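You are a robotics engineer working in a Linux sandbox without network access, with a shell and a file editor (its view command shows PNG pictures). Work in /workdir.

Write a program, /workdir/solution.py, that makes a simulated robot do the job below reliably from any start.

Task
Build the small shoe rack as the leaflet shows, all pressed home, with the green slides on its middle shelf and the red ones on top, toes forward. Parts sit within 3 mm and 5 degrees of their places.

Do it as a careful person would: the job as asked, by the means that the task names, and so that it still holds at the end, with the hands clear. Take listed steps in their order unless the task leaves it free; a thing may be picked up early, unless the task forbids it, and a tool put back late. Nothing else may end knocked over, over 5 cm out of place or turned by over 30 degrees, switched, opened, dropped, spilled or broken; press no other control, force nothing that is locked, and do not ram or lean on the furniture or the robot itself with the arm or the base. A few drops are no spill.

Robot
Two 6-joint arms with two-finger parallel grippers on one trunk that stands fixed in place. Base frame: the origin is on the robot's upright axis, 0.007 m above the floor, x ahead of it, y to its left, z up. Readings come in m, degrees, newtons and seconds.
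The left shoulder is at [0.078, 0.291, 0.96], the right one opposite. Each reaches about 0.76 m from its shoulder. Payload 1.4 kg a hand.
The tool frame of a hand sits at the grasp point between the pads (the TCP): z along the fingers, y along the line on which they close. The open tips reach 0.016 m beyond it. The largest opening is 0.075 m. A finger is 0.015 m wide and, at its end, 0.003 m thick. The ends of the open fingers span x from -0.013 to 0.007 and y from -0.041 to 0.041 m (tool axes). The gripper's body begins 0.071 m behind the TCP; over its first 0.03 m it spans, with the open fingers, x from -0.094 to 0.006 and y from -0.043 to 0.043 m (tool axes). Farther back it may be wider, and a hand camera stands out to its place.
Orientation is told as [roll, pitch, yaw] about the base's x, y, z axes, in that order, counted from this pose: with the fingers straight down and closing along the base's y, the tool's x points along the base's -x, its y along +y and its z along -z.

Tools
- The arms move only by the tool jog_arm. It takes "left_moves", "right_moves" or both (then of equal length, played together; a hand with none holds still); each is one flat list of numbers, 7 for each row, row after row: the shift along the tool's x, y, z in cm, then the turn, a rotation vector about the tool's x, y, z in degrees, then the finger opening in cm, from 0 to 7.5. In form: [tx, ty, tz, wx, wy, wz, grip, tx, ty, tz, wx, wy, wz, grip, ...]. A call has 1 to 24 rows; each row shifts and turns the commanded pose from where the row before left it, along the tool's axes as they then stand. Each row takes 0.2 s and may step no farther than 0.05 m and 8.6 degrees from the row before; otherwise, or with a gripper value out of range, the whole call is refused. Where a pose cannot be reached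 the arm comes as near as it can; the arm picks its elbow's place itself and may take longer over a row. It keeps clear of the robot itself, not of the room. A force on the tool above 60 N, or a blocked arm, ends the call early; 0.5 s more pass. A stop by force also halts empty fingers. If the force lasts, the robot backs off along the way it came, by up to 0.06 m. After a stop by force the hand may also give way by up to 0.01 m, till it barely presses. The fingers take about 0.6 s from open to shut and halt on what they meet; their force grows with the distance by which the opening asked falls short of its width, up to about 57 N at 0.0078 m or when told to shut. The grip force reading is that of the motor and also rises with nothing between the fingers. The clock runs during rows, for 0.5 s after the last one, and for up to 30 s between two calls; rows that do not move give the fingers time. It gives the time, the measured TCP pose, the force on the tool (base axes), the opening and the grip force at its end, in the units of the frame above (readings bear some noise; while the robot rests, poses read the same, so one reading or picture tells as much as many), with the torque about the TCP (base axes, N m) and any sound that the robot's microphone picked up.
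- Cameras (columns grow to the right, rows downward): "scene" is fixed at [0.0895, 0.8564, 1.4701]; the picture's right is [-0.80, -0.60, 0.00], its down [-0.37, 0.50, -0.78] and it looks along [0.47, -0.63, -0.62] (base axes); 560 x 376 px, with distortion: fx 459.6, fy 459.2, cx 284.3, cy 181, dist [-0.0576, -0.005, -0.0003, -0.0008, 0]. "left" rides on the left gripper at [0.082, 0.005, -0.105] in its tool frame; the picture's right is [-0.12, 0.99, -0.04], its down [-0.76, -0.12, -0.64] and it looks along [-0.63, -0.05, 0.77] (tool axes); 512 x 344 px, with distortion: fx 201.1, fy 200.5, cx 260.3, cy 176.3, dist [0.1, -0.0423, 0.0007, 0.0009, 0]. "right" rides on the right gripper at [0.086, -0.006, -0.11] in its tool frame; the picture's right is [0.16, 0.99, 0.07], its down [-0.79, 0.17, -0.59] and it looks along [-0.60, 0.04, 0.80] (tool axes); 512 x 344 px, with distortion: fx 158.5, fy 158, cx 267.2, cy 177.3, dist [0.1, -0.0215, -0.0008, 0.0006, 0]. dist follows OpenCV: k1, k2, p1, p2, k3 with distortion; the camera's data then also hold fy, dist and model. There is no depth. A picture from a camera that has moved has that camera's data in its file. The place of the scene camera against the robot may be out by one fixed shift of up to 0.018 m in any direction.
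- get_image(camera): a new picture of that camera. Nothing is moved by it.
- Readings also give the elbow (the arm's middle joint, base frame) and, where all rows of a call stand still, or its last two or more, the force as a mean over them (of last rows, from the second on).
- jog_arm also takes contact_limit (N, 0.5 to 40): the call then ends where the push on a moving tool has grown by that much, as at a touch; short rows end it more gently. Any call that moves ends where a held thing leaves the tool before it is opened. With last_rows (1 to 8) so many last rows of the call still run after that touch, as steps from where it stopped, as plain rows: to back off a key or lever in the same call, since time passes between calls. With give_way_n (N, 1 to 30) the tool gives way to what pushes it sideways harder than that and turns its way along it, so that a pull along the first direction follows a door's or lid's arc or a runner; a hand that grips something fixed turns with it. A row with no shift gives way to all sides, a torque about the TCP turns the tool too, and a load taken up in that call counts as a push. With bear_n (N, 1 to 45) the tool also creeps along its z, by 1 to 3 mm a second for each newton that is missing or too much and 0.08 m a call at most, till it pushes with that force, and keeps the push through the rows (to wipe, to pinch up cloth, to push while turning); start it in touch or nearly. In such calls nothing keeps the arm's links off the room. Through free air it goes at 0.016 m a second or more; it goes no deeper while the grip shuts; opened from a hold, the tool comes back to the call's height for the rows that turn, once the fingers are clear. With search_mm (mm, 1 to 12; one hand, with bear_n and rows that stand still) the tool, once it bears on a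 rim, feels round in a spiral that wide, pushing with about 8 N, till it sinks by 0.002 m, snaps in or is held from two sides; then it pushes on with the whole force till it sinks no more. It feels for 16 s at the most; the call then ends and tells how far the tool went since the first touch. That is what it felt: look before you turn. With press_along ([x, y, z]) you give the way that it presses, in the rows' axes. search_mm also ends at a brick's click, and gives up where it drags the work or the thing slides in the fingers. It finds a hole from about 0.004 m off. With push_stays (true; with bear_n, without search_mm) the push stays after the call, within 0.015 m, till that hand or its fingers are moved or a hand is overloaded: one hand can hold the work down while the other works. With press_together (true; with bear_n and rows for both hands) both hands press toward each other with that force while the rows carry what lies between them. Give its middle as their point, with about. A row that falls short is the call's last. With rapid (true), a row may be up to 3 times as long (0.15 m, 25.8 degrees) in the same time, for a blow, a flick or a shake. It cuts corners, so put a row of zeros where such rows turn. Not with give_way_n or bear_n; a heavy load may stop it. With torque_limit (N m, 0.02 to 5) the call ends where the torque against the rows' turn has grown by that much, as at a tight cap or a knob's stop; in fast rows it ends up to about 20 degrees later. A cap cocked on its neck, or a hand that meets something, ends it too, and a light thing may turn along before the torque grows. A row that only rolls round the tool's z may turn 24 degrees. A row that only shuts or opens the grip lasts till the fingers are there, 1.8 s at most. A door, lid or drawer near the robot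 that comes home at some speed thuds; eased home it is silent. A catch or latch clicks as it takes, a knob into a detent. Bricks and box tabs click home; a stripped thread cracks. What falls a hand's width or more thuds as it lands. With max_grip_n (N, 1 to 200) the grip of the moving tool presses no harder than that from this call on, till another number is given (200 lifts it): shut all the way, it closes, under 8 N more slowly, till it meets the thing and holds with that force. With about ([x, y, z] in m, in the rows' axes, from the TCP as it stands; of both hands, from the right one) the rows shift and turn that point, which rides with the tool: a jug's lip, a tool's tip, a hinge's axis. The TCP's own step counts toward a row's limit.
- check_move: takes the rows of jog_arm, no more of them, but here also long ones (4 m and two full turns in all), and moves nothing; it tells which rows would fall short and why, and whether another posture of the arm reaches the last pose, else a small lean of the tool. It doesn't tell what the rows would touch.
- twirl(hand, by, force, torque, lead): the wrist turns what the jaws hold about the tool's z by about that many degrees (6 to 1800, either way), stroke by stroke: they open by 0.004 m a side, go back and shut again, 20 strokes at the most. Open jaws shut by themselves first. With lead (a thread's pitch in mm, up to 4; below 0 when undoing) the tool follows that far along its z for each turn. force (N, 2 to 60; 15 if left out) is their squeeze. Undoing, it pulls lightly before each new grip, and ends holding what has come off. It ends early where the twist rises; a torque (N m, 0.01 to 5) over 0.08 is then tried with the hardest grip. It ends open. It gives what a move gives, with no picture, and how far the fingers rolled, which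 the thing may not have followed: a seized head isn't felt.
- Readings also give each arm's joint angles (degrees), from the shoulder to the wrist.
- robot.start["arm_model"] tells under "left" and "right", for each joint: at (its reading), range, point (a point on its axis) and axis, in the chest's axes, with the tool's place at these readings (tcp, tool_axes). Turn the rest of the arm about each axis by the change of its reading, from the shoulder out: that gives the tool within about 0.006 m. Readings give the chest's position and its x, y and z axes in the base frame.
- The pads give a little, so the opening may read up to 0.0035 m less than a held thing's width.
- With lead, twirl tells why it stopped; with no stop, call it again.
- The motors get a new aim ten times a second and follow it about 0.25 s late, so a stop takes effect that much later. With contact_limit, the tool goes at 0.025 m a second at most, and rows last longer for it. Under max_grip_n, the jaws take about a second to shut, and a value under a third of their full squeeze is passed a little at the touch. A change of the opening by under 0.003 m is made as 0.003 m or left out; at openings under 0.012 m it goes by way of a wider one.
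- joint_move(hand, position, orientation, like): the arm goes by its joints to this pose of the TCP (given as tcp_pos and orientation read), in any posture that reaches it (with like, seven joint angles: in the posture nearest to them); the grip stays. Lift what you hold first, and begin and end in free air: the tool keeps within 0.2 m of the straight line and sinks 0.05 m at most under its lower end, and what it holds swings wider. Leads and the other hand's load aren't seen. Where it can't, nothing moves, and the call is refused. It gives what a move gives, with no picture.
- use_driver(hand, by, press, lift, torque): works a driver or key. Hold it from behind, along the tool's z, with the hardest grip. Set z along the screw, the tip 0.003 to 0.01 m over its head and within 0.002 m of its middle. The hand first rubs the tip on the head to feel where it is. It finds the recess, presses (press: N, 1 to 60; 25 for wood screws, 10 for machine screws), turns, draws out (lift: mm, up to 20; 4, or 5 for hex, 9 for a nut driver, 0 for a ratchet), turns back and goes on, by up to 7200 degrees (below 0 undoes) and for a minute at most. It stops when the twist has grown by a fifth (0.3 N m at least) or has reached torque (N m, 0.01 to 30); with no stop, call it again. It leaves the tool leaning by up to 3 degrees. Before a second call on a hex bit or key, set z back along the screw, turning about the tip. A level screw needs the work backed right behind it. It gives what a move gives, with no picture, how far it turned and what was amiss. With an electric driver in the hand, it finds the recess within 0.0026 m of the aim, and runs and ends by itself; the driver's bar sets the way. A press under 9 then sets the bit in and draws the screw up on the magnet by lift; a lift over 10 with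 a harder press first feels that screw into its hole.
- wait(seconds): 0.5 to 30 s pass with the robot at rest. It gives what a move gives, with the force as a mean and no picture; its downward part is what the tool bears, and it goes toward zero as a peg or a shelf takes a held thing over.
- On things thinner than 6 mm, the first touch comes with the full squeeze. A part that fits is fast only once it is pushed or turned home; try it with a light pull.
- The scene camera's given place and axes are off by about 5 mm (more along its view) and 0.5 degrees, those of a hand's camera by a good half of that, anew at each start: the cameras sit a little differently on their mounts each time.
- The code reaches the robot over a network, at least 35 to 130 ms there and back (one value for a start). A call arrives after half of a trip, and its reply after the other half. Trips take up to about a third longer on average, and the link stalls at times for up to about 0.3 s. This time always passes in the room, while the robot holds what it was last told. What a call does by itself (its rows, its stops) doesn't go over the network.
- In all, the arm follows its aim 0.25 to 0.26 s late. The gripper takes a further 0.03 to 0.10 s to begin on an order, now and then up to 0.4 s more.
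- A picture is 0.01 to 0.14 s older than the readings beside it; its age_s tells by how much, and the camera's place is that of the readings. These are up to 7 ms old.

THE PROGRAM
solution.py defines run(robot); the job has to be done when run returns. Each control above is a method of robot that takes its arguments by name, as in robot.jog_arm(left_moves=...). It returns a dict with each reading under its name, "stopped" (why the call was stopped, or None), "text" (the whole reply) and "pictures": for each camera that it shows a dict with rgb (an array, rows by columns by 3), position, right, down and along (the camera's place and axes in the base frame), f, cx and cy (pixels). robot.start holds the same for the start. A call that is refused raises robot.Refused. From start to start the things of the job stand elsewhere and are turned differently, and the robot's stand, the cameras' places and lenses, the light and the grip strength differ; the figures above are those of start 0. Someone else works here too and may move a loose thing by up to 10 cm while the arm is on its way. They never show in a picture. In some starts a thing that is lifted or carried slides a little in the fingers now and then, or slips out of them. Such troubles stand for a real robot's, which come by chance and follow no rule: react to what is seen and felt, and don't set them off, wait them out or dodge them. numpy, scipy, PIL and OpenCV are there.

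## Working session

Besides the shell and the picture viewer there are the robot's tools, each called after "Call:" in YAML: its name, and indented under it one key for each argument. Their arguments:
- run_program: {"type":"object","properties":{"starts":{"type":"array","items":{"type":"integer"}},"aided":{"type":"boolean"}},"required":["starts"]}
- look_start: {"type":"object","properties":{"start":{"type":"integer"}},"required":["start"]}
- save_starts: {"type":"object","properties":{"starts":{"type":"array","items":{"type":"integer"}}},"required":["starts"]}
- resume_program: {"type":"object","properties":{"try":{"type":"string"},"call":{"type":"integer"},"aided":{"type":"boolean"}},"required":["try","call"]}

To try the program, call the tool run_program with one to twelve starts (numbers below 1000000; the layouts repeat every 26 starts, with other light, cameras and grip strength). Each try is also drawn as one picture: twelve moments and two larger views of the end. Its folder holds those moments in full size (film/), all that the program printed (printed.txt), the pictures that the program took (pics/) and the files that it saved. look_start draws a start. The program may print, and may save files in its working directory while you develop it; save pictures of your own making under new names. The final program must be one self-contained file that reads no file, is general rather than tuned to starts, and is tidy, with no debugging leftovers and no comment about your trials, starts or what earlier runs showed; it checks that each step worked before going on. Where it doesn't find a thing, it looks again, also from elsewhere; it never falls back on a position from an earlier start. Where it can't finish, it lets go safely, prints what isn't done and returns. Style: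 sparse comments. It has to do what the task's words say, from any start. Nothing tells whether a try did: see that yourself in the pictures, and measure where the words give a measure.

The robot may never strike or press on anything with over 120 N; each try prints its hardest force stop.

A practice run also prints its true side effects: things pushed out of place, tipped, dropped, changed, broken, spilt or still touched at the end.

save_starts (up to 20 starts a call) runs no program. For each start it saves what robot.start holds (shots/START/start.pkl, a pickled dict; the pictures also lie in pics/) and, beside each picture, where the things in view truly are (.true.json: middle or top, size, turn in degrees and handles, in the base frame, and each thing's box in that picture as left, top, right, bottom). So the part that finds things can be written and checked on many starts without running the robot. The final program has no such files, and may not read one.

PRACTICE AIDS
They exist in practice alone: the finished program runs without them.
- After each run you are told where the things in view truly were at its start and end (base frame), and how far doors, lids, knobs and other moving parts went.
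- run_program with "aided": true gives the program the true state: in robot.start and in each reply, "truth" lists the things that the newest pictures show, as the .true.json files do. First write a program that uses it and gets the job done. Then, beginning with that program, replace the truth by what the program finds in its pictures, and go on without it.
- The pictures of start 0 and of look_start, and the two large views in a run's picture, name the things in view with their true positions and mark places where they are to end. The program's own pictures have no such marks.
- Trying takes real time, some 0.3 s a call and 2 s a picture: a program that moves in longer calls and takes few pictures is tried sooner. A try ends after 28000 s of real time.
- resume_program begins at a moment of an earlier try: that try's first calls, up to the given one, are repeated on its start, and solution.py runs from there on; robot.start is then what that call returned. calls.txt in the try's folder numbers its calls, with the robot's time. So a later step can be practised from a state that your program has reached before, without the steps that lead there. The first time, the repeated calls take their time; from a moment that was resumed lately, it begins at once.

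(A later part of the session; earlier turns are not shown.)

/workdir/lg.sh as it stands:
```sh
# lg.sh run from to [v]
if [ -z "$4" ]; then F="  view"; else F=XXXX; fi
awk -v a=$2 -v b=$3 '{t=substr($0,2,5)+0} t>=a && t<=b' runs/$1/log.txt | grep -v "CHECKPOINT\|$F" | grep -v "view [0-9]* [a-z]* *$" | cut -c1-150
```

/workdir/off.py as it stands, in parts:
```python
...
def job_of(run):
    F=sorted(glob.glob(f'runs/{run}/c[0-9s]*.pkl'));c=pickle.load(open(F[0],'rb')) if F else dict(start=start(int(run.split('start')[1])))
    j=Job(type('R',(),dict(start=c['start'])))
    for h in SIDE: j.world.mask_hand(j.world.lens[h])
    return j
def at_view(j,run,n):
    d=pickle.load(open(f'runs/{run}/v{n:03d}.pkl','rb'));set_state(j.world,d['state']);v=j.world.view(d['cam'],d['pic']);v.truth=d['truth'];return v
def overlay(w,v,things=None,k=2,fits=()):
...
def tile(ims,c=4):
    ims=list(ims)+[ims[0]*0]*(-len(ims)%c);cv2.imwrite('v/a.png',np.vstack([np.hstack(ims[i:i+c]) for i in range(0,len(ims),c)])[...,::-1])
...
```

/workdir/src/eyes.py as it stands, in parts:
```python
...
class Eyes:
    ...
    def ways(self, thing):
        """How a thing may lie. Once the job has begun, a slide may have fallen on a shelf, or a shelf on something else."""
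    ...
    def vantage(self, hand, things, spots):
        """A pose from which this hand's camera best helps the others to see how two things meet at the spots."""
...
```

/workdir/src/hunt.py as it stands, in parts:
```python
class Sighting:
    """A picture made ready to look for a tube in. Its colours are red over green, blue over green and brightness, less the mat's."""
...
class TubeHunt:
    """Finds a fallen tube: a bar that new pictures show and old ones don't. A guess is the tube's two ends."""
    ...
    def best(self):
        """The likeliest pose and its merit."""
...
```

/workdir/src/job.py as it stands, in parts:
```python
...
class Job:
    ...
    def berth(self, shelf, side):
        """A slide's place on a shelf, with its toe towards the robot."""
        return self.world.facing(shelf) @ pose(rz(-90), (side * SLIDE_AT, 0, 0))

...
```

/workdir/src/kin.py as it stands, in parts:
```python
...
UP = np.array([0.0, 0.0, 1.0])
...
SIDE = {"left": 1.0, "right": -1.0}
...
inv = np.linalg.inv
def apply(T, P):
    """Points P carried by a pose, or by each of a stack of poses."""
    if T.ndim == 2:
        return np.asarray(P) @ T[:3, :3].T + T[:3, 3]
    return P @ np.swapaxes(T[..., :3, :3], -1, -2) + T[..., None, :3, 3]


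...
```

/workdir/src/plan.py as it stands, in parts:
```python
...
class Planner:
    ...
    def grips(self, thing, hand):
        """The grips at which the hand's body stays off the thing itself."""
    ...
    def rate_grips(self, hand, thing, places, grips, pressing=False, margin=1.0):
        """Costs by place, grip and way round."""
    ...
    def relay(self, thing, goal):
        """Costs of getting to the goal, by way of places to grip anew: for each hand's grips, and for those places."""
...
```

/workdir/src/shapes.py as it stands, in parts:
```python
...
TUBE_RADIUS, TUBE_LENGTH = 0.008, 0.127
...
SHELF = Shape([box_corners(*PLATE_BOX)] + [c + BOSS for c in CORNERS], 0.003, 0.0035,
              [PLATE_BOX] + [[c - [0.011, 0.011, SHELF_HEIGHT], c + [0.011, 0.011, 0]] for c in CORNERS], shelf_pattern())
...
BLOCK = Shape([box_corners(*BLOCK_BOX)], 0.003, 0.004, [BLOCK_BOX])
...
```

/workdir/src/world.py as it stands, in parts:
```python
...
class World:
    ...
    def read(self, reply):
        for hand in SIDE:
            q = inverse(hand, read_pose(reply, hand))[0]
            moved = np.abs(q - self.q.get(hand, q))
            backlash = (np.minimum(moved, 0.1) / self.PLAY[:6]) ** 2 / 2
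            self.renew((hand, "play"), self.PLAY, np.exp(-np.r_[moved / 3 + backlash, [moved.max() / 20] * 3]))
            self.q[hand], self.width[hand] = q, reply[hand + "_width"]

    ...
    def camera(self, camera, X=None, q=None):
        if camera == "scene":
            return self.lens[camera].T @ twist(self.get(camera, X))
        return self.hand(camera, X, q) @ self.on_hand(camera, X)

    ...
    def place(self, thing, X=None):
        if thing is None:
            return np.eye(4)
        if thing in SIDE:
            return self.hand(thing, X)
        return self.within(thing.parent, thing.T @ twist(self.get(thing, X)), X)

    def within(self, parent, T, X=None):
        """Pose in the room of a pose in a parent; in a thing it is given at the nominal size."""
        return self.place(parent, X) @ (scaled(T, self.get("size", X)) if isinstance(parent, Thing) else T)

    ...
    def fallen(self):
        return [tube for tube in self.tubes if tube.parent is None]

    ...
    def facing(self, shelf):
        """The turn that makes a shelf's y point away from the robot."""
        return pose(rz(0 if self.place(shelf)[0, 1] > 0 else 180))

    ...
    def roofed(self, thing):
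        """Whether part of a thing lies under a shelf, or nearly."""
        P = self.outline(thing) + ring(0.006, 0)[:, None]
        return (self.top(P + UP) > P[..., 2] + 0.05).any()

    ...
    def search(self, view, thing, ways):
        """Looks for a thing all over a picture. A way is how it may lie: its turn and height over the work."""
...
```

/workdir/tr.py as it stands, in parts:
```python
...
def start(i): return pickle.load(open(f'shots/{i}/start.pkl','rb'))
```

Call:
run_program:
  starts: [0,1,2,3,4,5,6,7,8,9]
  aided: true

```text
start 0: the program ran to its end; ended at 1315 s after 952 calls; force stops 0; side effects: none; picture: runs/060_start0/film.png
truly, at the start (base frame, m): small blue shelf middle [0.548, 0.076, 0.759], turned -88.0 degrees; small green slide middle [0.398, 0.409, 0.769], turned 28.0 degrees; small green slide middle [0.543, 0.46, 0.769], turned -178.0 degrees; small red slide middle [0.446, -0.338, 0.769], turned 9.0 degrees; small red slide middle [0.615, -0.324, 0.769], turned 12.0 degrees; small cream shelf middle [0.532, -0.166, 0.759], turned 0.0 degrees; small pink shelf middle [0.466, 0.303, 0.759], turned -165.0 degrees; short tube middle [0.405, -0.053, 0.811], turned 18.0 degrees; short tube middle [0.359, -0.055, 0.811], turned 171.0 degrees; short tube middle [0.402, 0.014, 0.811], turned 82.0 degrees; short tube middle [0.356, 0.012, 0.811], turned -16.0 degrees; short tube middle [0.399, 0.081, 0.811], turned -179.0 degrees; short tube middle [0.353, 0.079, 0.811], turned 3.0 degrees; short tube middle [0.396, 0.148, 0.811], turned -175.0 degrees; short tube middle [0.35, 0.146, 0.811], turned -59.0 degrees; tube block middle [0.378, 0.047, 0.757], turned 93.0 degrees
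truly, at the end (base frame, m): small blue shelf middle [0.547, 0.078, 0.759], turned -88.0 degrees; small green slide middle [0.546, 0.131, 0.922], turned -178.0 degrees; small green slide middle [0.548, 0.025, 0.922], turned -179.0 degrees; small red slide middle [0.55, 0.025, 1.047], turned -177.0 degrees; small red slide middle [0.547, 0.131, 1.047], turned -178.0 degrees; small cream shelf middle [0.547, 0.078, 0.884], turned -88.0 degrees; small pink shelf middle [0.547, 0.078, 1.009], turned 92.0 degrees; short tube middle [0.611, -0.053, 0.823], turned -43.0 degrees; short tube middle [0.491, -0.056, 0.823], turned 123.0 degrees; short tube middle [0.604, 0.212, 0.823], turned 156.0 degrees; short tube middle [0.491, -0.056, 0.948], turned 2.0 degrees; short tube middle [0.484, 0.208, 0.823], turned 180.0 degrees; short tube middle [0.483, 0.208, 0.948], turned 90.0 degrees; short tube middle [0.611, -0.053, 0.948], turned 124.0 degrees; short tube middle [0.604, 0.212, 0.948], turned 15.0 degrees
DONE
['a move ended early: stopped in row 5 (right hand):', 'test drop green slide 51 mm', 'test drop tube 180 mm', 'test drop pink shelf 79 mm', 'a move ended early: stopped in row 6 (right hand):']
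cpu 222 MB 635

start 1: the program ran to its end; ended at 2728 s after 1311 calls; force stops 0; side effects: kr tube6 on the floor; picture: runs/060_start1/film.png
truly, at the start (base frame, m): small blue shelf middle [0.575, 0.02, 0.762], turned -112.0 degrees; small green slide middle [0.519, 0.422, 0.772], turned 8.0 degrees; small green slide middle [0.567, -0.358, 0.772], turned 155.0 degrees; small red slide middle [0.7, 0.388, 0.772], turned 173.0 degrees; small red slide middle [0.41, -0.319, 0.772], turned 16.0 degrees; small cream shelf middle [0.579, 0.269, 0.762], turned -9.0 degrees; small pink shelf middle [0.532, -0.217, 0.762], turned -18.0 degrees; short tube middle [0.467, 0.157, 0.815], turned -175.0 degrees; short tube middle [0.51, 0.14, 0.815], turned 137.0 degrees; short tube middle [0.442, 0.094, 0.815], turned 102.0 degrees; short tube middle [0.485, 0.077, 0.815], turned 43.0 degrees; short tube middle [0.417, 0.031, 0.815], turned 92.0 degrees; short tube middle [0.46, 0.014, 0.815], turned 175.0 degrees; short tube middle [0.392, -0.032, 0.815], turned 71.0 degrees; short tube middle [0.435, -0.049, 0.815], turned 85.0 degrees; tube block middle [0.451, 0.054, 0.76], turned -112.0 degrees
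truly, at the end (base frame, m): small blue shelf middle [0.581, 0.018, 0.762], turned -116.0 degrees; small green slide middle [0.605, 0.067, 0.927], turned 154.0 degrees; small green slide middle [0.559, -0.031, 0.927], turned 154.0 degrees; small red slide middle [0.701, 0.387, 0.772], turned 173.0 degrees; small red slide middle [0.41, -0.319, 0.772], turned 16.0 degrees; small cream shelf middle [0.581, 0.018, 0.888], turned -116.0 degrees; small pink shelf middle [0.532, -0.217, 0.762], turned -18.0 degrees; short tube middle [0.693, 0.111, 0.826], turned -135.0 degrees; short tube middle [0.584, 0.164, 0.826], turned 178.0 degrees; short tube middle [0.579, -0.129, 0.826], turned 67.0 degrees; short tube middle [0.694, 0.111, 0.952], turned 54.0 degrees; short tube middle [0.469, -0.076, 0.826], turned 102.0 degrees; short tube middle [0.578, -0.129, 0.952], turned -129.0 degrees; short tube middle [0.271, -0.116, 0.004], turned 120.0 degrees; short tube middle [0.584, 0.164, 0.952], turned 96.0 degrees
FAILED at 10 Trouble('the fingers missed the tube')
['test drop green slide 72 mm', 'the green slide lies off its place', 'the green slide lies off its place', 'test drop tube 150 mm', "the tube isn't seen where it should be", 'a pose is out of reach', "the tube isn't seen where it should be", 'the tube has moved', 'no hand can take the tube', 'no hand can take the tube', "the tube isn't seen where it should be", "the tube isn't seen where it should be"]
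cpu 1049 MB 933

start 2: the program ran to its end; ended at 1615 s after 1177 calls; force stops 0; side effects: none; picture: runs/060_start2/film.png
truly, at the start (base frame, m): small blue shelf middle [0.568, -0.034, 0.763], turned -93.0 degrees; small green slide middle [0.398, -0.421, 0.775], turned 7.0 degrees; small green slide middle [0.559, -0.445, 0.775], turned -161.0 degrees; small red slide middle [0.461, 0.385, 0.775], turned -139.0 degrees; small red slide middle [0.592, 0.37, 0.775], turned 12.0 degrees; small cream shelf middle [0.484, 0.224, 0.763], turned 4.0 degrees; small pink shelf middle [0.446, -0.292, 0.758], turned -180.0 degrees; short tube middle [0.421, -0.15, 0.822], turned -12.0 degrees; short tube middle [0.37, -0.15, 0.822], turned 81.0 degrees; short tube middle [0.422, -0.075, 0.822], turned -69.0 degrees; short tube middle [0.37, -0.074, 0.822], turned -57.0 degrees; short tube middle [0.423, 0.001, 0.822], turned -10.0 degrees; short tube middle [0.371, 0.001, 0.822], turned 33.0 degrees; short tube middle [0.424, 0.076, 0.822], turned -135.0 degrees; short tube middle [0.372, 0.077, 0.822], turned -146.0 degrees
truly, at the end (base frame, m): small blue shelf middle [0.578, -0.031, 0.763], turned -98.0 degrees; small green slide middle [0.585, 0.028, 0.947], turned 172.0 degrees; small green slide middle [0.57, -0.091, 0.947], turned 172.0 degrees; small red slide middle [0.585, 0.029, 1.087], turned 173.0 degrees; small red slide middle [0.57, -0.09, 1.087], turned 173.0 degrees; small cream shelf middle [0.578, -0.031, 0.904], turned -98.0 degrees; small pink shelf middle [0.578, -0.031, 1.044], turned -98.0 degrees; short tube middle [0.491, -0.169, 0.976], turned -78.0 degrees; short tube middle [0.626, -0.188,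 0.976], turned 60.0 degrees; short tube middle [0.531, 0.125, 0.976], turned -16.0 degrees; short tube middle [0.492, -0.17, 0.835], turned -35.0 degrees; short tube middle [0.665, 0.107, 0.976], turned -4.0 degrees; short tube middle [0.626, -0.187, 0.835], turned -34.0 degrees; short tube middle [0.665, 0.107, 0.835], turned -18.0 degrees; short tube middle [0.531, 0.125, 0.835], turned -60.0 degrees; tube block middle [0.398, -0.037, 0.761], turned 89.0 degrees
DONE
['test drop tube 60 mm', 'test drop cream shelf 84 mm', 'test drop green slide 149 mm', "the green slide isn't seen where it should be", 'the green slide lies off its place', "the red slide isn't seen where it should be"]
cpu 230 MB 609

start 3: the program ran to its end; ended at 1190 s after 873 calls; force stops 0; side effects: none; picture: runs/060_start3/film.png
truly, at the start (base frame, m): small blue shelf middle [0.536, 0.178, 0.76], turned -82.0 degrees; small green slide middle [0.513, 0.577, 0.771], turned 5.0 degrees; small green slide middle [0.606, -0.2, 0.771], turned 1.0 degrees; small red slide middle [0.439, -0.227, 0.771], turned 1.0 degrees; small red slide middle [0.335, 0.549, 0.771], turned 5.0 degrees; small cream shelf middle [0.384, 0.426, 0.755], turned 7.0 degrees; small pink shelf middle [0.517, -0.077, 0.76], turned 7.0 degrees; short tube middle [0.41, 0.044, 0.819], turned 139.0 degrees; short tube middle [0.358, 0.042, 0.819], turned 84.0 degrees; short tube middle [0.407, 0.119, 0.819], turned 147.0 degrees; short tube middle [0.356, 0.118, 0.819], turned -152.0 degrees; short tube middle [0.405, 0.195, 0.819], turned 158.0 degrees; short tube middle [0.353, 0.193, 0.819], turned -136.0 degrees; short tube middle [0.402, 0.27, 0.819], turned -106.0 degrees;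 short tube middle [0.351, 0.268, 0.819], turned -6.0 degrees; tube block middle [0.38, 0.156, 0.758], turned 92.0 degrees
truly, at the end (base frame, m): small blue shelf middle [0.532, 0.18, 0.76], turned -83.0 degrees; small green slide middle [0.539, 0.12, 0.943], turned -173.0 degrees; small green slide middle [0.524, 0.239, 0.943], turned -173.0 degrees; small red slide middle [0.538, 0.12, 1.083], turned -173.0 degrees; small red slide middle [0.524, 0.239, 1.083], turned -174.0 degrees; small cream shelf middle [0.532, 0.18, 0.9], turned 97.0 degrees; small pink shelf middle [0.532, 0.18, 1.04], turned 97.0 degrees; short tube middle [0.447, 0.319, 0.972], turned 129.0 degrees; short tube middle [0.482, 0.025, 0.972], turned 103.0 degrees; short tube middle [0.581, 0.334, 0.972], turned -173.0 degrees; short tube middle [0.616, 0.041, 0.972], turned -147.0 degrees; short tube middle [0.482, 0.025, 0.832], turned -152.0 degrees; short tube middle [0.447, 0.319, 0.832], turned 172.0 degrees; short tube middle [0.581, 0.334, 0.832], turned -71.0 degrees; short tube middle [0.616, 0.04, 0.832], turned 45.0 degrees; tube block middle [0.383, 0.155, 0.758], turned 92.0 degrees
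DONE
['test drop cream shelf 43 mm', 'test drop green slide 20 mm', 'test drop tube 107 mm']
cpu 200 MB 601

start 4: the program ran to its end; ended at 1508 s after 1111 calls; force stops 0; side effects: none; picture: runs/060_start4/film.png
truly, at the start (base frame, m): small blue shelf middle [0.597, 0.027, 0.772], turned -93.0 degrees; small green slide middle [0.497, 0.421, 0.782], turned 20.0 degrees; small green slide middle [0.583, -0.37, 0.782], turned -26.0 degrees; small red slide middle [0.436, -0.361, 0.782], turned -15.0 degrees; small red slide middle [0.668, 0.406, 0.782], turned -171.0 degrees; small cream shelf middle [0.533, -0.21, 0.772], turned -3.0 degrees; small pink shelf middle [0.592, 0.272, 0.772], turned -176.0 degrees; short tube middle [0.45, -0.081, 0.827], turned -48.0 degrees; short tube middle [0.402, -0.076, 0.827], turned 36.0 degrees; short tube middle [0.456, -0.011, 0.827], turned 125.0 degrees; short tube middle [0.408, -0.006, 0.827], turned -21.0 degrees; short tube middle [0.463, 0.059, 0.827], turned 8.0 degrees; short tube middle [0.415, 0.063, 0.827], turned -116.0 degrees; short tube middle [0.47, 0.129, 0.827], turned 24.0 degrees; short tube middle [0.422, 0.133, 0.827], turned -103.0 degrees; tube block middle [0.436, 0.026, 0.77], turned 85.0 degrees
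truly, at the end (base frame, m): small blue shelf middle [0.589, 0.03, 0.772], turned -93.0 degrees; small green slide middle [0.588, -0.026, 0.943], turned 178.0 degrees; small green slide middle [0.592, 0.086, 0.943], turned 177.0 degrees; small red slide middle [0.593, 0.087, 1.074], turned 178.0 degrees; small red slide middle [0.586, -0.025, 1.074], turned 178.0 degrees; small cream shelf middle [0.589, 0.03, 0.903], turned 87.0 degrees; small pink shelf middle [0.589, 0.03, 1.033], turned 87.0 degrees; short tube middle [0.645, -0.111, 0.839], turned -150.0 degrees; short tube middle [0.659, 0.165, 0.839], turned 114.0 degrees; short tube middle [0.519, -0.105, 0.839], turned 97.0 degrees; short tube middle [0.533, 0.171, 0.839], turned 2.0 degrees; short tube middle [0.519, -0.105, 0.969], turned 172.0 degrees; short tube middle [0.533, 0.171, 0.969], turned 87.0 degrees; short tube middle [0.659, 0.165, 0.969], turned -95.0 degrees
DONE
['test drop tube 51 mm', 'the cream shelf has moved', 'the green slide lies off its place', 'the green slide lies off its place', 'test drop pink shelf 125 mm', 'test drop red slide 108 mm', 'a move ended early: stopped in row 8 (left hand): ']
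cpu 233 MB 611

start 5: the program ran to its end; ended at 1253 s after 936 calls; force stops 0; side effects: none; picture: runs/060_start5/film.png
truly, at the start (base frame, m): small blue shelf middle [0.532, -0.069, 0.764], turned -99.0 degrees; small green slide middle [0.44, -0.453, 0.774], turned 144.0 degrees; small green slide middle [0.631, 0.295, 0.774], turned -22.0 degrees; small red slide middle [0.293, -0.4, 0.774], turned 167.0 degrees; small red slide middle [0.484, 0.34, 0.774], turned 159.0 degrees; small cream shelf middle [0.478, 0.205, 0.759], turned -13.0 degrees; small pink shelf middle [0.408, -0.297, 0.764], turned -15.0 degrees; short tube middle [0.356, -0.139, 0.818], turned -152.0 degrees; short tube middle [0.31, -0.126, 0.818], turned 9.0 degrees; short tube middle [0.375, -0.072, 0.818], turned -153.0 degrees; short tube middle [0.329, -0.059, 0.818], turned 166.0 degrees; short tube middle [0.393, -0.005, 0.818], turned 10.0 degrees; short tube middle [0.347, 0.008, 0.818], turned -73.0 degrees; short tube middle [0.411, 0.062, 0.818], turned -91.0 degrees; short tube middle [0.365, 0.075, 0.818], turned 107.0 degrees; tube block middle [0.361, -0.032, 0.762], turned 75.0 degrees
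truly, at the end (base frame, m): small blue shelf middle [0.54, -0.068, 0.764], turned -101.0 degrees; small green slide middle [0.548, -0.014, 0.933], turned 167.0 degrees; small green slide middle [0.528, -0.122, 0.933], turned 168.0 degrees; small red slide middle [0.529, -0.122, 1.062], turned 169.0 degrees; small red slide middle [0.55, -0.012, 1.062], turned 169.0 degrees; small cream shelf middle [0.54, -0.068, 0.893], turned -101.0 degrees; small pink shelf middle [0.54, -0.068, 1.022], turned 79.0 degrees; short tube middle [0.505, 0.079, 0.959], turned -103.0 degrees; short tube middle [0.452, -0.19, 0.959], turned -21.0 degrees; short tube middle [0.574, -0.214, 0.959], turned 107.0 degrees; short tube middle [0.452, -0.19, 0.83], turned 125.0 degrees; short tube middle [0.505, 0.078, 0.83], turned 28.0 degrees; short tube middle [0.627, 0.054, 0.959], turned -52.0 degrees; short tube middle [0.575, -0.214, 0.83], turned 169.0 degrees; short tube middle [0.627, 0.054, 0.83], turned 156.0 degrees; tube block middle [0.364, -0.033, 0.762], turned 75.0 degrees
DONE
['test drop cream shelf 79 mm', 'the green slide lies off its place', 'test drop green slide 35 mm', 'test drop tube 173 mm']
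cpu 189 MB 661

start 6: the program ran to its end; ended at 1201 s after 904 calls; force stops 0; side effects: none; picture: runs/060_start6/film.png
truly, at the start (base frame, m): small blue shelf middle [0.426, 0.019, 0.775], turned 80.0 degrees; small green slide middle [0.366, 0.446, 0.784], turned -17.0 degrees; small green slide middle [0.388, -0.333, 0.784], turned -7.0 degrees; small red slide middle [0.522, 0.412, 0.784], turned 174.0 degrees; small red slide middle [0.221, -0.33, 0.784], turned 171.0 degrees; small cream shelf middle [0.364, 0.323, 0.769], turned 171.0 degrees; small pink shelf middle [0.348, -0.21, 0.775], turned 173.0 degrees; short tube middle [0.274, -0.046, 0.826], turned -25.0 degrees; short tube middle [0.231, -0.031, 0.826], turned -78.0 degrees; short tube middle [0.295, 0.018, 0.826], turned -58.0 degrees; short tube middle [0.252, 0.032, 0.826], turned -132.0 degrees; short tube middle [0.316, 0.081, 0.826], turned 110.0 degrees; short tube middle [0.273, 0.095, 0.826], turned 48.0 degrees; short tube middle [0.337, 0.144, 0.826], turned 86.0 degrees; short tube middle [0.294, 0.159, 0.826], turned 83.0 degrees; tube block middle [0.284, 0.057, 0.773], turned 72.0 degrees
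truly, at the end (base frame, m): small blue shelf middle [0.422, 0.02, 0.775], turned 81.0 degrees; small green slide middle [0.413, -0.031, 0.937], turned 171.0 degrees; small green slide middle [0.431, 0.073, 0.937], turned 171.0 degrees; small red slide middle [0.411, -0.033, 1.061], turned 170.0 degrees; small red slide middle [0.43, 0.073, 1.061], turned 171.0 degrees; small cream shelf middle [0.422, 0.02, 0.899], turned 81.0 degrees; small pink shelf middle [0.422, 0.02, 1.023], turned -99.0 degrees; short tube middle [0.384, 0.16, 0.962], turned 59.0 degrees; short tube middle [0.341, -0.099, 0.962], turned -129.0 degrees; short tube middle [0.459, -0.119, 0.962], turned -79.0 degrees; short tube middle [0.341, -0.099, 0.838], turned 161.0 degrees; short tube middle [0.384, 0.16, 0.838], turned 31.0 degrees; short tube middle [0.502, 0.14, 0.962], turned 131.0 degrees; short tube middle [0.459, -0.119, 0.838], turned -25.0 degrees; short tube middle [0.502, 0.14, 0.838], turned 167.0 degrees
DONE
['test drop tube 54 mm', 'test drop pink shelf 209 mm', 'the red slide lies off its place', 'test drop red slide 94 mm']
cpu 206 MB 647

start 7: the program ran to its end; ended at 1191 s after 873 calls; force stops 0; side effects: none; picture: runs/060_start7/film.png
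truly, at the start (base frame, m): small blue shelf middle [0.552, -0.068, 0.767], turned -71.0 degrees; small green slide middle [0.426, -0.48, 0.776], turned 39.0 degrees; small green slide middle [0.539, 0.323, 0.776], turned 20.0 degrees; small red slide middle [0.378, 0.284, 0.776], turned 171.0 degrees; small red slide middle [0.727, -0.423, 0.776], turned 4.0 degrees; small cream shelf middle [0.472, 0.172, 0.767], turned -163.0 degrees; small pink shelf middle [0.524, -0.311, 0.767], turned -161.0 degrees; short tube middle [0.415, -0.195, 0.817], turned -93.0 degrees; short tube middle [0.371, -0.2, 0.817], turned -144.0 degrees; short tube middle [0.408, -0.131, 0.817], turned -152.0 degrees; short tube middle [0.364, -0.135, 0.817], turned -7.0 degrees; short tube middle [0.402, -0.066, 0.817], turned 72.0 degrees; short tube middle [0.357, -0.071, 0.817], turned -176.0 degrees; short tube middle [0.395, -0.002, 0.817], turned 161.0 degrees; short tube middle [0.351, -0.006, 0.817], turned 52.0 degrees; tube block middle [0.383, -0.101, 0.765], turned 96.0 degrees
truly, at the end (base frame, m): small blue shelf middle [0.555, -0.069, 0.767], turned -72.0 degrees; small green slide middle [0.538, -0.021, 0.924], turned -161.0 degrees; small green slide middle [0.572, -0.119, 0.924], turned -161.0 degrees; small red slide middle [0.539, -0.02, 1.045], turned -161.0 degrees; small red slide middle [0.571, -0.119, 1.045], turned -161.0 degrees; small cream shelf middle [0.555, -0.069, 0.887], turned 108.0 degrees; small pink shelf middle [0.555, -0.069, 1.007], turned -72.0 degrees; short tube middle [0.459, 0.033, 0.949], turned -125.0 degrees; short tube middle [0.54, -0.209, 0.949], turned 139.0 degrees; short tube middle [0.569, 0.07, 0.949], turned -124.0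 degrees; short tube middle [0.459, 0.033, 0.828], turned -9.0 degrees; short tube middle [0.54, -0.209, 0.828], turned 99.0 degrees; short tube middle [0.65, -0.172, 0.949], turned 167.0 degrees; short tube middle [0.569, 0.07, 0.828], turned -76.0 degrees; tube block middle [0.387, -0.101, 0.765], turned 95.0 degrees
DONE
['test drop tube 51 mm', 'test drop pink shelf 171 mm', 'test drop red slide 43 mm']
cpu 197 MB 624

start 8: the program did not end by itself; ended at 633 s after 492 calls; force stops 0; side effects: none; picture: runs/060_start8/film.png
truly, at the start (base frame, m): small blue shelf middle [0.487, -0.008, 0.773], turned -110.0 degrees; small green slide middle [0.414, -0.359, 0.783], turned 169.0 degrees; small green slide middle [0.63, 0.378, 0.783], turned -152.0 degrees; small red slide middle [0.276, -0.337, 0.783], turned 143.0 degrees; small red slide middle [0.442, 0.423, 0.783], turned 172.0 degrees; small cream shelf middle [0.393, -0.234, 0.773], turned -14.0 degrees; small pink shelf middle [0.473, 0.272, 0.773], turned 166.0 degrees; short tube middle [0.344, -0.04, 0.825], turned 144.0 degrees; short tube middle [0.299, -0.03, 0.825], turned -85.0 degrees; short tube middle [0.358, 0.025, 0.825], turned 127.0 degrees; short tube middle [0.313, 0.035, 0.825], turned -105.0 degrees; short tube middle [0.372, 0.091, 0.825], turned 32.0 degrees; short tube middle [0.327, 0.1, 0.825], turned 140.0 degrees; short tube middle [0.386, 0.156, 0.825], turned 168.0 degrees; short tube middle [0.341, 0.166, 0.825], turned 29.0 degrees; tube block middle [0.342, 0.063, 0.771], turned 78.0 degrees
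truly, at the end (base frame, m): small blue shelf middle [0.488, -0.007, 0.773], turned -110.0 degrees; small green slide middle [0.47, -0.057, 0.936], turned 161.0 degrees; small green slide middle [0.506, 0.044, 0.936], turned 160.0 degrees; small red slide middle [0.276, -0.337, 0.783], turned 143.0 degrees; small red slide middle [0.442, 0.423, 0.783], turned 172.0 degrees; small cream shelf middle [0.488, -0.007, 0.897], turned 70.0 degrees; small pink shelf middle [0.473, 0.272, 0.773], turned 166.0 degrees; short tube middle [0.589, 0.095, 0.837], turned -90.0 degrees; short tube middle [0.386, -0.11, 0.837], turned -48.0 degrees; short tube middle [0.499, -0.152, 0.837], turned 88.0 degrees; short tube middle [0.477, 0.137, 0.837], turned -157.0 degrees; short tube middle [0.498, -0.152, 0.961], turned -6.0 degrees; short tube middle [0.59, 0.095, 0.961], turned -137.0 degrees; short tube middle [0.387, 0.156, 0.825], turned 168.0 degrees; short tube middle [0.371, 0.25, 0.795], turned -9.0 degrees

start 9: the program did not end by itself; ended at 882 s after 623 calls; force stops 0; side effects: none; picture: runs/060_start9/film.png
truly, at the start (base frame, m): small blue shelf middle [0.478, 0.017, 0.761], turned -105.0 degrees; small green slide middle [0.238, -0.347, 0.771], turned 133.0 degrees; small green slide middle [0.383, -0.369, 0.771], turned 161.0 degrees; small red slide middle [0.482, 0.422, 0.771], turned 6.0 degrees; small red slide middle [0.618, 0.381, 0.771], turned 0.0 degrees; small cream shelf middle [0.374, -0.221, 0.761], turned 164.0 degrees; small pink shelf middle [0.504, 0.277, 0.761], turned 165.0 degrees; short tube middle [0.32, -0.043, 0.817], turned -52.0 degrees; short tube middle [0.274, -0.027, 0.817], turned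 52.0 degrees; short tube middle [0.344, 0.025, 0.817], turned -85.0 degrees; short tube middle [0.298, 0.042, 0.817], turned 17.0 degrees; short tube middle [0.368, 0.094, 0.817], turned 12.0 degrees; short tube middle [0.322, 0.11, 0.817], turned 173.0 degrees; short tube middle [0.392, 0.162, 0.817], turned -160.0 degrees; short tube middle [0.345, 0.178, 0.817], turned 145.0 degrees; tube block middle [0.333, 0.068, 0.759], turned 71.0 degrees
truly, at the end (base frame, m): small blue shelf middle [0.475, 0.016, 0.761], turned -105.0 degrees; small green slide middle [0.459, -0.041, 0.937], turned 165.0 degrees; small green slide middle [0.49, 0.072, 0.937], turned 165.0 degrees; small red slide middle [0.482, 0.422, 0.771], turned 6.0 degrees; small red slide middle [0.618, 0.381, 0.771], turned 0.0 degrees; small cream shelf middle [0.475, 0.016, 0.895], turned -105.0 degrees; small pink shelf middle [0.504, 0.277, 0.761], turned 165.0 degrees; short tube middle [0.574, 0.137, 0.83], turned 57.0 degrees; short tube middle [0.376, -0.105, 0.83], turned 101.0 degrees; short tube middle [0.501, -0.138, 0.83], turned 144.0 degrees; short tube middle [0.449, 0.17, 0.83], turned -9.0 degrees; short tube middle [0.373, -0.016, 0.754], turned 160.0 degrees; short tube middle [0.575, 0.137, 0.964], turned -108.0 degrees; short tube middle [0.501, -0.138, 0.964], turned -156.0 degrees; short tube middle [0.449, 0.17, 0.964], turned -138.0 degrees
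```

```bash
cd /workdir && cat src/hunt.py; sed -n 60,118p src/kin.py
```

```text
class Sighting:
    """A picture made ready to look for a tube in. Its colours are red over green, blue over green and brightness, less the mat's."""

    TONE, TONE_RANGE, NOT_MAT = np.float32([[0.25, -0.05, 0.3], [0.55, 0.9, 1.2], [18, -5, 13]])
    ACROSS = np.float32([-1.4, -0.6, 0, 0.6, 1.4])[:, None, None, None]

    def __init__(self, world, view, camera):
        self.view, self.eye, self.T = copy.deepcopy(view), camera[:3, 3], np.float32(inv(camera))
        self.view.cover([apply(self.T, world.outline(tube)) for tube in world.tubes if tube.parent], 1)
        self.radius = np.float32(TUBE_RADIUS * world.size)
        self.screens = world.screens(view.camera, world.fallen())
        mat = world.ground_spots(400)
        uv, shown = view.shows(apply(self.T, mat))
        shown &= ~hidden(self.eye, mat, *self.screens)
        self.image = np.log(view.soft + 10) @ np.float32([[3, 0, 0], [-3, -3, 1], [0, 3, 0]])
        self.image -= np.median(sample(self.image, uv[shown | ~shown.any()]), 0)

    def signs(self, P, careful):
        """For rows of points along tubes, the outer two beyond the ends: how plainly an even bar shows there, if they are in view."""
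        C = apply(self.T, P)
        uv, shown = self.view.shows(C)
        aside = self.view.project(C + unit(np.cross(C[:, :1], C[:, -1:])) * self.radius)[0] - uv
        colour = sample(self.image, uv + self.ACROSS * aside)
        body = colour[:, :, 1:-1]
        sides = np.sqrt(np.tanh(length(body[[1, 3]] - body[[0, 4]]) / 0.25).prod(0))
        uneven = np.square(np.diff(body[1:4], axis=2, append=body[1:4, :, -3:-2])).sum((0, 3)) / 0.3 ** 2
        unlike = length((body[2] - self.TONE) / self.TONE_RANGE) ** 4 + np.exp(np.minimum(3 - body[2] @ self.NOT_MAT, 9))
        tips = np.tanh(length(colour[2][:, [0, -1]] - body[2][:, [0, -1]]) / 0.25)
        if careful:
            shown &= ~hidden(self.eye, P.reshape(-1, 3), *self.screens).reshape(shown.shape)
        weight = shown * (0.4 if self.view.camera == "scene" else 1.0)
        return weight * np.c_[tips[:, 0], sides / (1 + uneven + unlike), tips[:, 1]], weight


class TubeHunt:
    """Finds a fallen tube: a bar that new pictures show and old ones don't. A guess is the tube's two ends."""

    ALONG = np.r_[-0.07, np.linspace(0.06, 0.94, 8), 1.07][:, None]

    def __init__(self, world, old, new):
        self.world, self.old, self.new, self.long = world, old, new, TUBE_LENGTH * world.size

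    def points(self, ends):
        return np.float32(ends[:, :1] + self.ALONG * (ends[:, 1:] - ends[:, :1]))

    def merit(self, sightings, ends, careful):
        P = self.points(ends.reshape(-1, 2, 3))
        total, count = sum(np.array(sighting.signs(P, careful)) for sighting in sightings)
        signs = (total + np.r_[0.7, [0.1] * 8, 0.7]) / (count + 1.5)
        return (signs[:, 1:-1].mean(1) * (0.2 + np.sqrt(signs[:, 0] * signs[:, -1]))).reshape(ends.shape[:-2])

    def guesses(self, n=12000):
        """Tubes strewn round block and rack, lying or standing on what is under them, and one in each hole of the block."""
        world, rng = self.world, self.world.rng
        middles = rng.normal((world.place(world.block) + world.place(world.shelves[0]))[:3, 3] / 2, [0.12, 0.16, 0], (n, 3))
        middles[:, 2] += rng.choice([0.06, 0.2], n)
        ways, arms = rz(rng.uniform(0, 180, n))[..., 0], np.linspace(0.04, 0.5, 7) * self.long
        near, far = (world.top(middles[:, None] + side * arms[:, None] * ways[:, None]) for side in (-1, 1))
        slopes = (far[:, None] - near[..., None]) / (arms + arms[:, None])
        heights = (near[..., None] + slopes * arms[:, None]).reshape(n, -1)
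        middles[:, 2] = heights.max(1) + TUBE_RADIUS
        ways[:, 2] = slopes.reshape(n, -1)[np.arange(n), heights.argmax(1)]
        feet = np.vstack([middles[::6] - TUBE_RADIUS * UP, apply(world.place(world.block), BLOCK_HOLES * world.size)])
        ends = np.vstack([self.spanning(middles[:, None], ways[:, None]), np.stack([feet, feet + self.long * UP], 1)])
        return ends[self.possible(ends)]

    def possible(self, ends):
        """Whether guesses are borne, keep out of things and fences, and aren't just the rim of a shelf."""
        world, P = self.world, self.points(ends)[:, 1:-1]
        air = P[..., 2] - world.top(P + 0.04 * UP)
        fit = np.where(np.ptp(ends[..., 2], axis=1) > 0.02, air.min(1) < 0.03, np.maximum(air[:, :5].min(1), air[:, 3:].min(1)) < 0.018)
        fit &= (clearance(P[:, 2:-2], 0.003, *world.boxes((), False), 0) > 0) & (clearance(P, 0.01, *world.boxes(world.things), 0) > 0)
        for shelf in filter(Thing.placed, world.shelves):
            local = apply(inv(world.place(shelf)), P[:, 1:-1])
            fit &= np.hypot((np.abs(local[..., :2]) - SHELF_HALF * world.size).max(-1) + 0.004, local[..., 2]).max(1) > 0.015
        return fit

    def spanning(self, middles, ways):
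        return middles + unit(ways) * [[-self.long / 2], [self.long / 2]]

    def round_about(self, ends, step, n):
        rng, ends = self.world.rng, ends[:, None]
        way = unit(np.diff(ends, axis=2))
        moves = rng.normal(size=(len(ends), n, 2, 3)) + rng.normal(0, 3, (len(ends), n, 1, 1)) * way
        tries = np.concatenate([ends, ends + step * moves * (1 - way ** 2 * UP)], 1)
        return self.spanning(tries.mean(2, keepdims=True), np.diff(tries, axis=2))

    def staleness(self, ends, step, n):
        """How much of a guess's merit the old pictures have, too; that doesn't speak against a tube in the block."""
        outside = box_distance(apply(inv(self.world.place(self.world.block)), ends), BLOCK.boxes[0] * self.world.size).min(1) > 0
        leaning = np.abs(ends[:, 0, 2] - ends[:, 1, 2]) < 0.95 * self.long
        return 0.7 * (outside | leaning) * self.merit(self.old, self.round_about(ends, step, n), False).max(1)

    def best(self):
        """The likeliest pose and its merit."""
        batches = [self.guesses() for _ in range(12)]
        ends = np.vstack([batch[np.argsort(-self.merit(self.new, batch, False))[:100]] for batch in batches])
        merits = self.merit(self.new, ends, True) - self.staleness(ends, 0.001, 5)
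        for keep, step in ((120, 0.004), (60, 0.003), (30, 0.002), (12, 0.001)):
            tries = self.round_about(ends[np.argsort(-merits)[:keep]], step, 60)
            merits = self.merit(self.new, tries, keep <= 30)
            ends = tries[np.arange(keep), merits.argmax(1)]
            merits = merits.max(1) * self.possible(ends) - self.staleness(ends, 0.002, 60)
        foot, top = ends[merits.argmax()]
        x, y, z = unit(top - foot)
        return pose(rz(np.degrees(np.arctan2(y, x))) @ ry(np.degrees(np.arctan2(np.hypot(x, y), z))), foot), merits.max()


def twist(x):
    return pose(rot(x[..., 3:6]), x[..., :3])


def untwist(T):
    return np.concatenate([T[..., :3, 3], rotvec(T[..., :3, :3])], -1)


inv = np.linalg.inv


def apply(T, P):
    """Points P carried by a pose, or by each of a stack of poses."""
    if T.ndim == 2:
        return np.asarray(P) @ T[:3, :3].T + T[:3, 3]
    return P @ np.swapaxes(T[..., :3, :3], -1, -2) + T[..., None, :3, 3]


def scaled(T, s):
    return pose(T[..., :3, :3], T[..., :3, 3] * s)


def length(v):
    return np.linalg.norm(v, axis=-1)


def unit(v):
    return v / np.maximum(length(v), 1e-12)[..., None]


def yaw_of(T):
    return np.degrees(np.arctan2(T[..., 1, 0], T[..., 0, 0]))


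def tilt_of(T):
    return np.degrees(np.arccos(np.clip(T[..., 2, 2], -1, 1)))


def wrap(deg, period=360.0):
    return (deg + period / 2) % period - period / 2


def gap(A, B):
    """Distance (m) and angle (degrees) between two poses."""
    cos = ((A[..., :3, :3] * B[..., :3, :3]).sum((-1, -2)) - 1) / 2
    return length(A[..., :3, 3] - B[..., :3, 3]), np.degrees(np.arccos(np.clip(cos, -1, 1)))


def blend(A, B, t):
    t = np.asarray(t, float)[..., None]
    turn = rotvec(A[:3, :3].T @ B[:3, :3])
    return pose(A[:3, :3] @ rot(turn * t), A[:3, 3] + t * (B[:3, 3] - A[:3, 3]))


def point_motion(P):
    """For each point, the matrix that turns a small twist into its shift."""
    return np.concatenate([np.tile(np.eye(3), (len(P), 1, 1)), np.cross(P[:, None], np.eye(3))], 2)
```

```bash
cd /workdir; sed -n 1,75p src/cam.py; grep -n "def clearance" -B22 -A45 src/shapes.py src/world.py | grep -v "^--" | sed 's/^src\/[a-z]*.py[-:][0-9]*[-:]//' | head -80; t=$(grep "test drop tube" runs/060_start9/log.txt | cut -c2-6); sh lg.sh 060_start9 $t 2800 | grep -v "draw_back\|> review\|> watch\|> hunt\|seen \[\|slip" | head -40; grep -h "] hunt" runs/060_start[02-8]/log.txt | awk '{printf "%.2f ", $(NF-4)+0==0?$(NF-5):$(NF-4)}'
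```

```text
# ---------------------------------------------------------------- pictures

TINTS = {"blue": (-0.6, 0.3, 1.0), "cream": (0.6, 0.3, 0.1), "pink": (0.9, -0.6, 0.4),
         "green": (-0.8, 1.4, -0.6), "red": (1.0, -0.9, -0.1), "wood": (0.8, 0.4, -1.2), "pale": (0.2, 0.4, 0.4)}
VIVID, IVORY = ("green", "red"), np.float32([0.61, 0.6, 0.518])


class View:
    """One picture, its lens and the camera's pose as the robot reports it."""

    def __init__(self, camera, picture):
        self.camera = camera
        self.rgb = np.ascontiguousarray(picture["rgb"], np.uint8)
        self.h, self.w = self.rgb.shape[:2]
        u, _, vt = np.linalg.svd(np.array([picture["right"], picture["down"], picture["along"]], float).T)
        self.T = pose(u @ vt, picture["position"])
        self.f = np.float32([picture["f"], picture.get("fy", picture["f"])])
        self.c = np.float32([picture["cx"], picture["cy"]])
        self.dist = [float(k) for k in picture.get("dist", np.zeros(5))]
        self.soft = cv2.GaussianBlur(self.rgb.astype(np.float32), (0, 0), 0.6)
        self.mask = np.zeros((self.h, self.w), np.uint8)
        self.glare = cv2.erode(np.uint8(np.median(self.soft, 2) > 248), None)
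        r = np.linspace(0, 3, 600)
        bent = self.bend(r, 0 * r, r * r)[0]
        self.rim = float(r[np.argmax(np.r_[np.diff(bent) < 0.002, True])] ** 2)

    def bend(self, x, y, r2):
        k1, k2, p1, p2, k3 = self.dist
        k = 1 + r2 * (k1 + r2 * (k2 + r2 * k3))
        return x * k + 2 * p1 * x * y + p2 * (r2 + 2 * x * x), y * k + p1 * (r2 + 2 * y * y) + 2 * p2 * x * y

    def project(self, P):
        """Pixels of points (camera axes) and whether they lie in the picture."""
        z = np.maximum(P[..., 2], 1e-3)
        x, y = np.clip(P[..., 0] / z, -9, 9), np.clip(P[..., 1] / z, -9, 9)
        r2 = x * x + y * y
        u, v = self.bend(x, y, np.minimum(r2, self.rim))
        u, v = u * self.f[0] + self.c[0], v * self.f[1] + self.c[1]
        inside = (u > 3) & (v > 3) & (u < self.w - 4) & (v < self.h - 4)
        return np.stack([u, v], -1), inside & (z > 0.01) & (r2 < 0.9 * self.rim)

    def cover(self, pieces, margin=4):
        for piece in pieces:
            cv2.fillConvexPoly(self.mask, cv2.convexHull(np.int32(self.project(piece)[0])), 255)
        self.mask = cv2.dilate(self.mask, None, iterations=margin)

    def shows(self, P):
        uv, inside = self.project(P)
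        return uv, inside & (sample(self.mask, uv) == 0)

    def tinted(self, colour):
        """How much of a colour each pixel has; for a vivid one, whatever the shade. With no colour: less shade, more hue."""
        if colour is None:
            return 2 * self.soft - 1.4 * (self.soft @ IVORY)[..., None] * IVORY
        image = self.soft @ np.float32(TINTS[colour if colour in VIVID or self.glare.mean() < 0.1 else "pale"])
        return 300 * image / (self.soft.sum(2) + 30) if colour in VIVID else image


def sample(image, uv):
    flat = np.asarray(uv, np.float32).reshape(-1, 2)
    n = len(flat)
    grid = np.zeros((n + -n % 512 or 512, 2), np.float32)
    grid[:n] = flat
    out = cv2.remap(image, grid.reshape(-1, 512, 2), None, cv2.INTER_LINEAR, borderMode=cv2.BORDER_REPLICATE)
    return out.reshape(len(grid), -1)[:n].reshape(uv.shape[:-1] + image.shape[2:])


def edge_frame(view, T, edges):
    """Pixels of edge points, outward normals there, and how a shift of each point moves it along its normal."""
    P = apply(T, edges[:, :3])
    uv = view.project(P)[0]
    flow = (view.project(P[:, None] + 1e-4 * T[:3, :3].T)[0] - uv[:, None]) / 1e-4
    along = unit(np.einsum("ni,nij->nj", edges[:, 3:6], flow))
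    red, blue = colour_of(view, thing, fit).T
    test = {"green": (red < -0.2) & (blue < -0.15), "red": red > 0.5, "wood": (red - blue > 0.1) | (fit.edges[:, 10] > 0)}
    return np.mean(test.get(thing.colour, True))


def hidden(eye, P, frames, boxes, centres, radii):
    """Whether boxes or balls lie between eye (one, or one for each point) and the points P."""
    eye = np.atleast_2d(eye)
    a = apply(frames, eye)
    step = apply(frames, P) - a + 1e-12
    t0, t1 = (boxes[:, :1] - a) / step, (boxes[:, 1:] - a) / step
    near, far = np.minimum(t0, t1).max(2), np.maximum(t0, t1).min(2)
    ray, to_ball = P - eye, centres[:, None] - eye
    t = np.clip((to_ball * ray).sum(2) / (ray * ray).sum(1), 0, 1)
    return ((near < far) & (near < 1) & (far > 0)).any(0) | (length(to_ball - t[..., None] * ray) < radii[:, None]).any(0)


def box_distance(P, box):
    d = np.abs(P - box.mean(0)) - (box[1] - box[0]) / 2
    return length(np.maximum(d, 0)) + np.minimum(d.max(-1), 0)


def clearance(P, radii, frames, boxes, floor):
    """Least distance of each set of balls (P, radii) from boxes and from the work's top, up to about 0.05 m."""
    flat = np.float32(P.reshape(-1, 3))
    room = np.minimum(flat[:, 2] - floor, 0.1)
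    for T, box in zip(np.float32(frames), np.float32(boxes)):
        local = T[:3, :3] @ flat.T + T[:3, 3:]
        near = np.flatnonzero(((local > box[0, :, None] - 0.1) & (local < box[1, :, None] + 0.1)).all(0))
        room[near] = np.minimum(room[near], box_distance(local[:, near].T, box))
    return (room.reshape(P.shape[:-1]) - radii).min(-1)


def self_distance(P, radii, upper_arm):
    """Least distance of each set of balls from the arms' bases and from an upper arm."""
    start, way = upper_arm[..., :1, :], upper_arm[..., -1:, :] - upper_arm[..., :1, :]
    t = np.clip(((P - start) * way).sum(-1) / (way * way).sum(-1), 0, 1)
    from_base = np.maximum(np.abs(P) - arm_base("left"), [-1, -1, 0])
    return (np.minimum(length(P - start - t[..., None] * way) - 0.042, length(from_base) - 0.067) - radii).min(-1)


def ball_distance(P, radii, centres, other_radii):
    P, centres = np.float32(P), np.float32(centres)
    square = (P * P).sum(-1)[..., None] - 2 * P @ centres.T + (centres * centres).sum(1)
    return ((np.sqrt(np.abs(square)) - np.float32(other_radii)).min(-1) - radii).min(-1)
[  625 #470] TROUBLE test drop tube 97 mm
[  628 #472] TROUBLE .
[  629 #473] > release right
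[  669 #504] hunt 0.49662528888761615 [ 0.3654 -0.0107  0.7615] 90.45681510781726
[  699 #510] hunt 0.5504797454344036 [ 0.3654 -0.0109  0.7611] 90.56129342381988
[  699 #510] > take right tube14 tilt 36
[  726 #519] grip miss [0.9 0.9 0.3] [ 0.14 -0.09 -0.3 ] nudge 0.0 40.0
[  728 #520] width 0.0155 0.016546686975600553
[  758 #543] ROBOT None ['heard: snap']
[  760 #545] > release right
[  764 #548] STEP 9 a tube on the cream shelf
[  769 #549] > take left tube15 tilt 24
[  778 #558] grip miss [1.2 1.7 0.4] [-0.39  0.16 -0.36] nudge 0.0 40.0
[  781 #560] width 0.0155 0.01654622262570734
[  809 #583] ROBOT None ['heard: snap']
[  811 #585] > release left
[  815 #588] STEP 10 a tube on the cream shelf
[  815 #588] TROUBLE no hand can take the tube
[  851 #617] hunt 0.5905301156487103 [ 0.3642 -0.0099  0.7615] 91.26510273833371
0.54 0.48 0.44 0.41 0.28 0.31 0.33 0.35 0.38 0.42 0.58 0.59 0.56 0.60 0.76 
```

```bash
cd /workdir && cat > t51.py <<'E'
exec(open('off.py').read())
import tracemalloc
run='060_start9';j=job_of(run);w=j.world;F=sorted(glob.glob(f'runs/{run}/v*.pkl'));n=int(F[-1][-7:-4])
v=at_view(j,run,n);tube=w.fallen()[0];T=w.place(tube)
print(n,v.camera,apply(inv(w.place(w.shelves[0])@w.facing(w.shelves[0]))@T,np.outer([0,1],UP)*TUBE_LENGTH*w.size),apply(inv(w.place(w.block))@T,np.outer([0,1],UP)*TUBE_LENGTH*w.size),SHELF.boxes*w.size,BLOCK.boxes*w.size,w.roofed(tube))
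for m in (1,.6,.3,0):
    print(m,[j.planner.rate_grips(h,tube,T,j.planner.grips(tube,h),margin=m).min().round(1) for h in SIDE])
ims=[overlay(w,v,[tube])]
def peak(name,f):
    tracemalloc.start();r=f();print(name,[x>>20 for x in tracemalloc.get_traced_memory()]);tracemalloc.stop();return r
new=peak('sight',lambda:[Sighting(w,u,w.camera(u.camera)) for k in range(n-18,n+1) for u in [at_view(j,run,k)]])
peak('hunt',lambda:TubeHunt(w,new[:9],new).best())
peak('vantage',lambda:j.eyes.vantage('left',[w.shelves[0],tube],apply(T,np.outer([0,1],UP)*.1)))
peak('relay',lambda:j.planner.relay(w.slides[3],w.within(w.shelves[1],j.berth(w.shelves[1],1))))
peak('search',lambda:w.search(v,w.slides[3],j.eyes.ways(w.slides[3])))
tile(ims,1)
E
python t51.py
```

```text
307 right [[ 0.1216 -0.0982 -0.0154]
 [-0.0091 -0.0858 -0.0184]] [[-0.1319 -0.06    0.0148]
 [-0.0006 -0.0628  0.0116]] [[[-0.1527 -0.0751 -0.0197]
  [ 0.1527  0.0751  0.    ]]

 [[-0.1537  0.0533 -0.031 ]
  [-0.1309  0.076   0.    ]]

 [[ 0.1309  0.0533 -0.031 ]
  [ 0.1537  0.076   0.    ]]

 [[-0.1537 -0.076  -0.031 ]
  [-0.1309 -0.0533  0.    ]]

 [[ 0.1309 -0.076  -0.031 ]
  [ 0.1537 -0.0533  0.    ]]] [[[-0.1345 -0.0434  0.    ]
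  [ 0.1345  0.0434  0.0269]]] True
1 [np.float64(1000.0), np.float64(1000.0)]
0.6 [np.float64(1000.0), np.float64(1000.0)]
0.3 [np.float64(1000.0), np.float64(1000.0)]
0 [np.float64(28.4), np.float64(27.9)]
sight [98, 102]
hunt [0, 228]
vantage [0, 84]
relay [0, 22]
search [0, 29]
```

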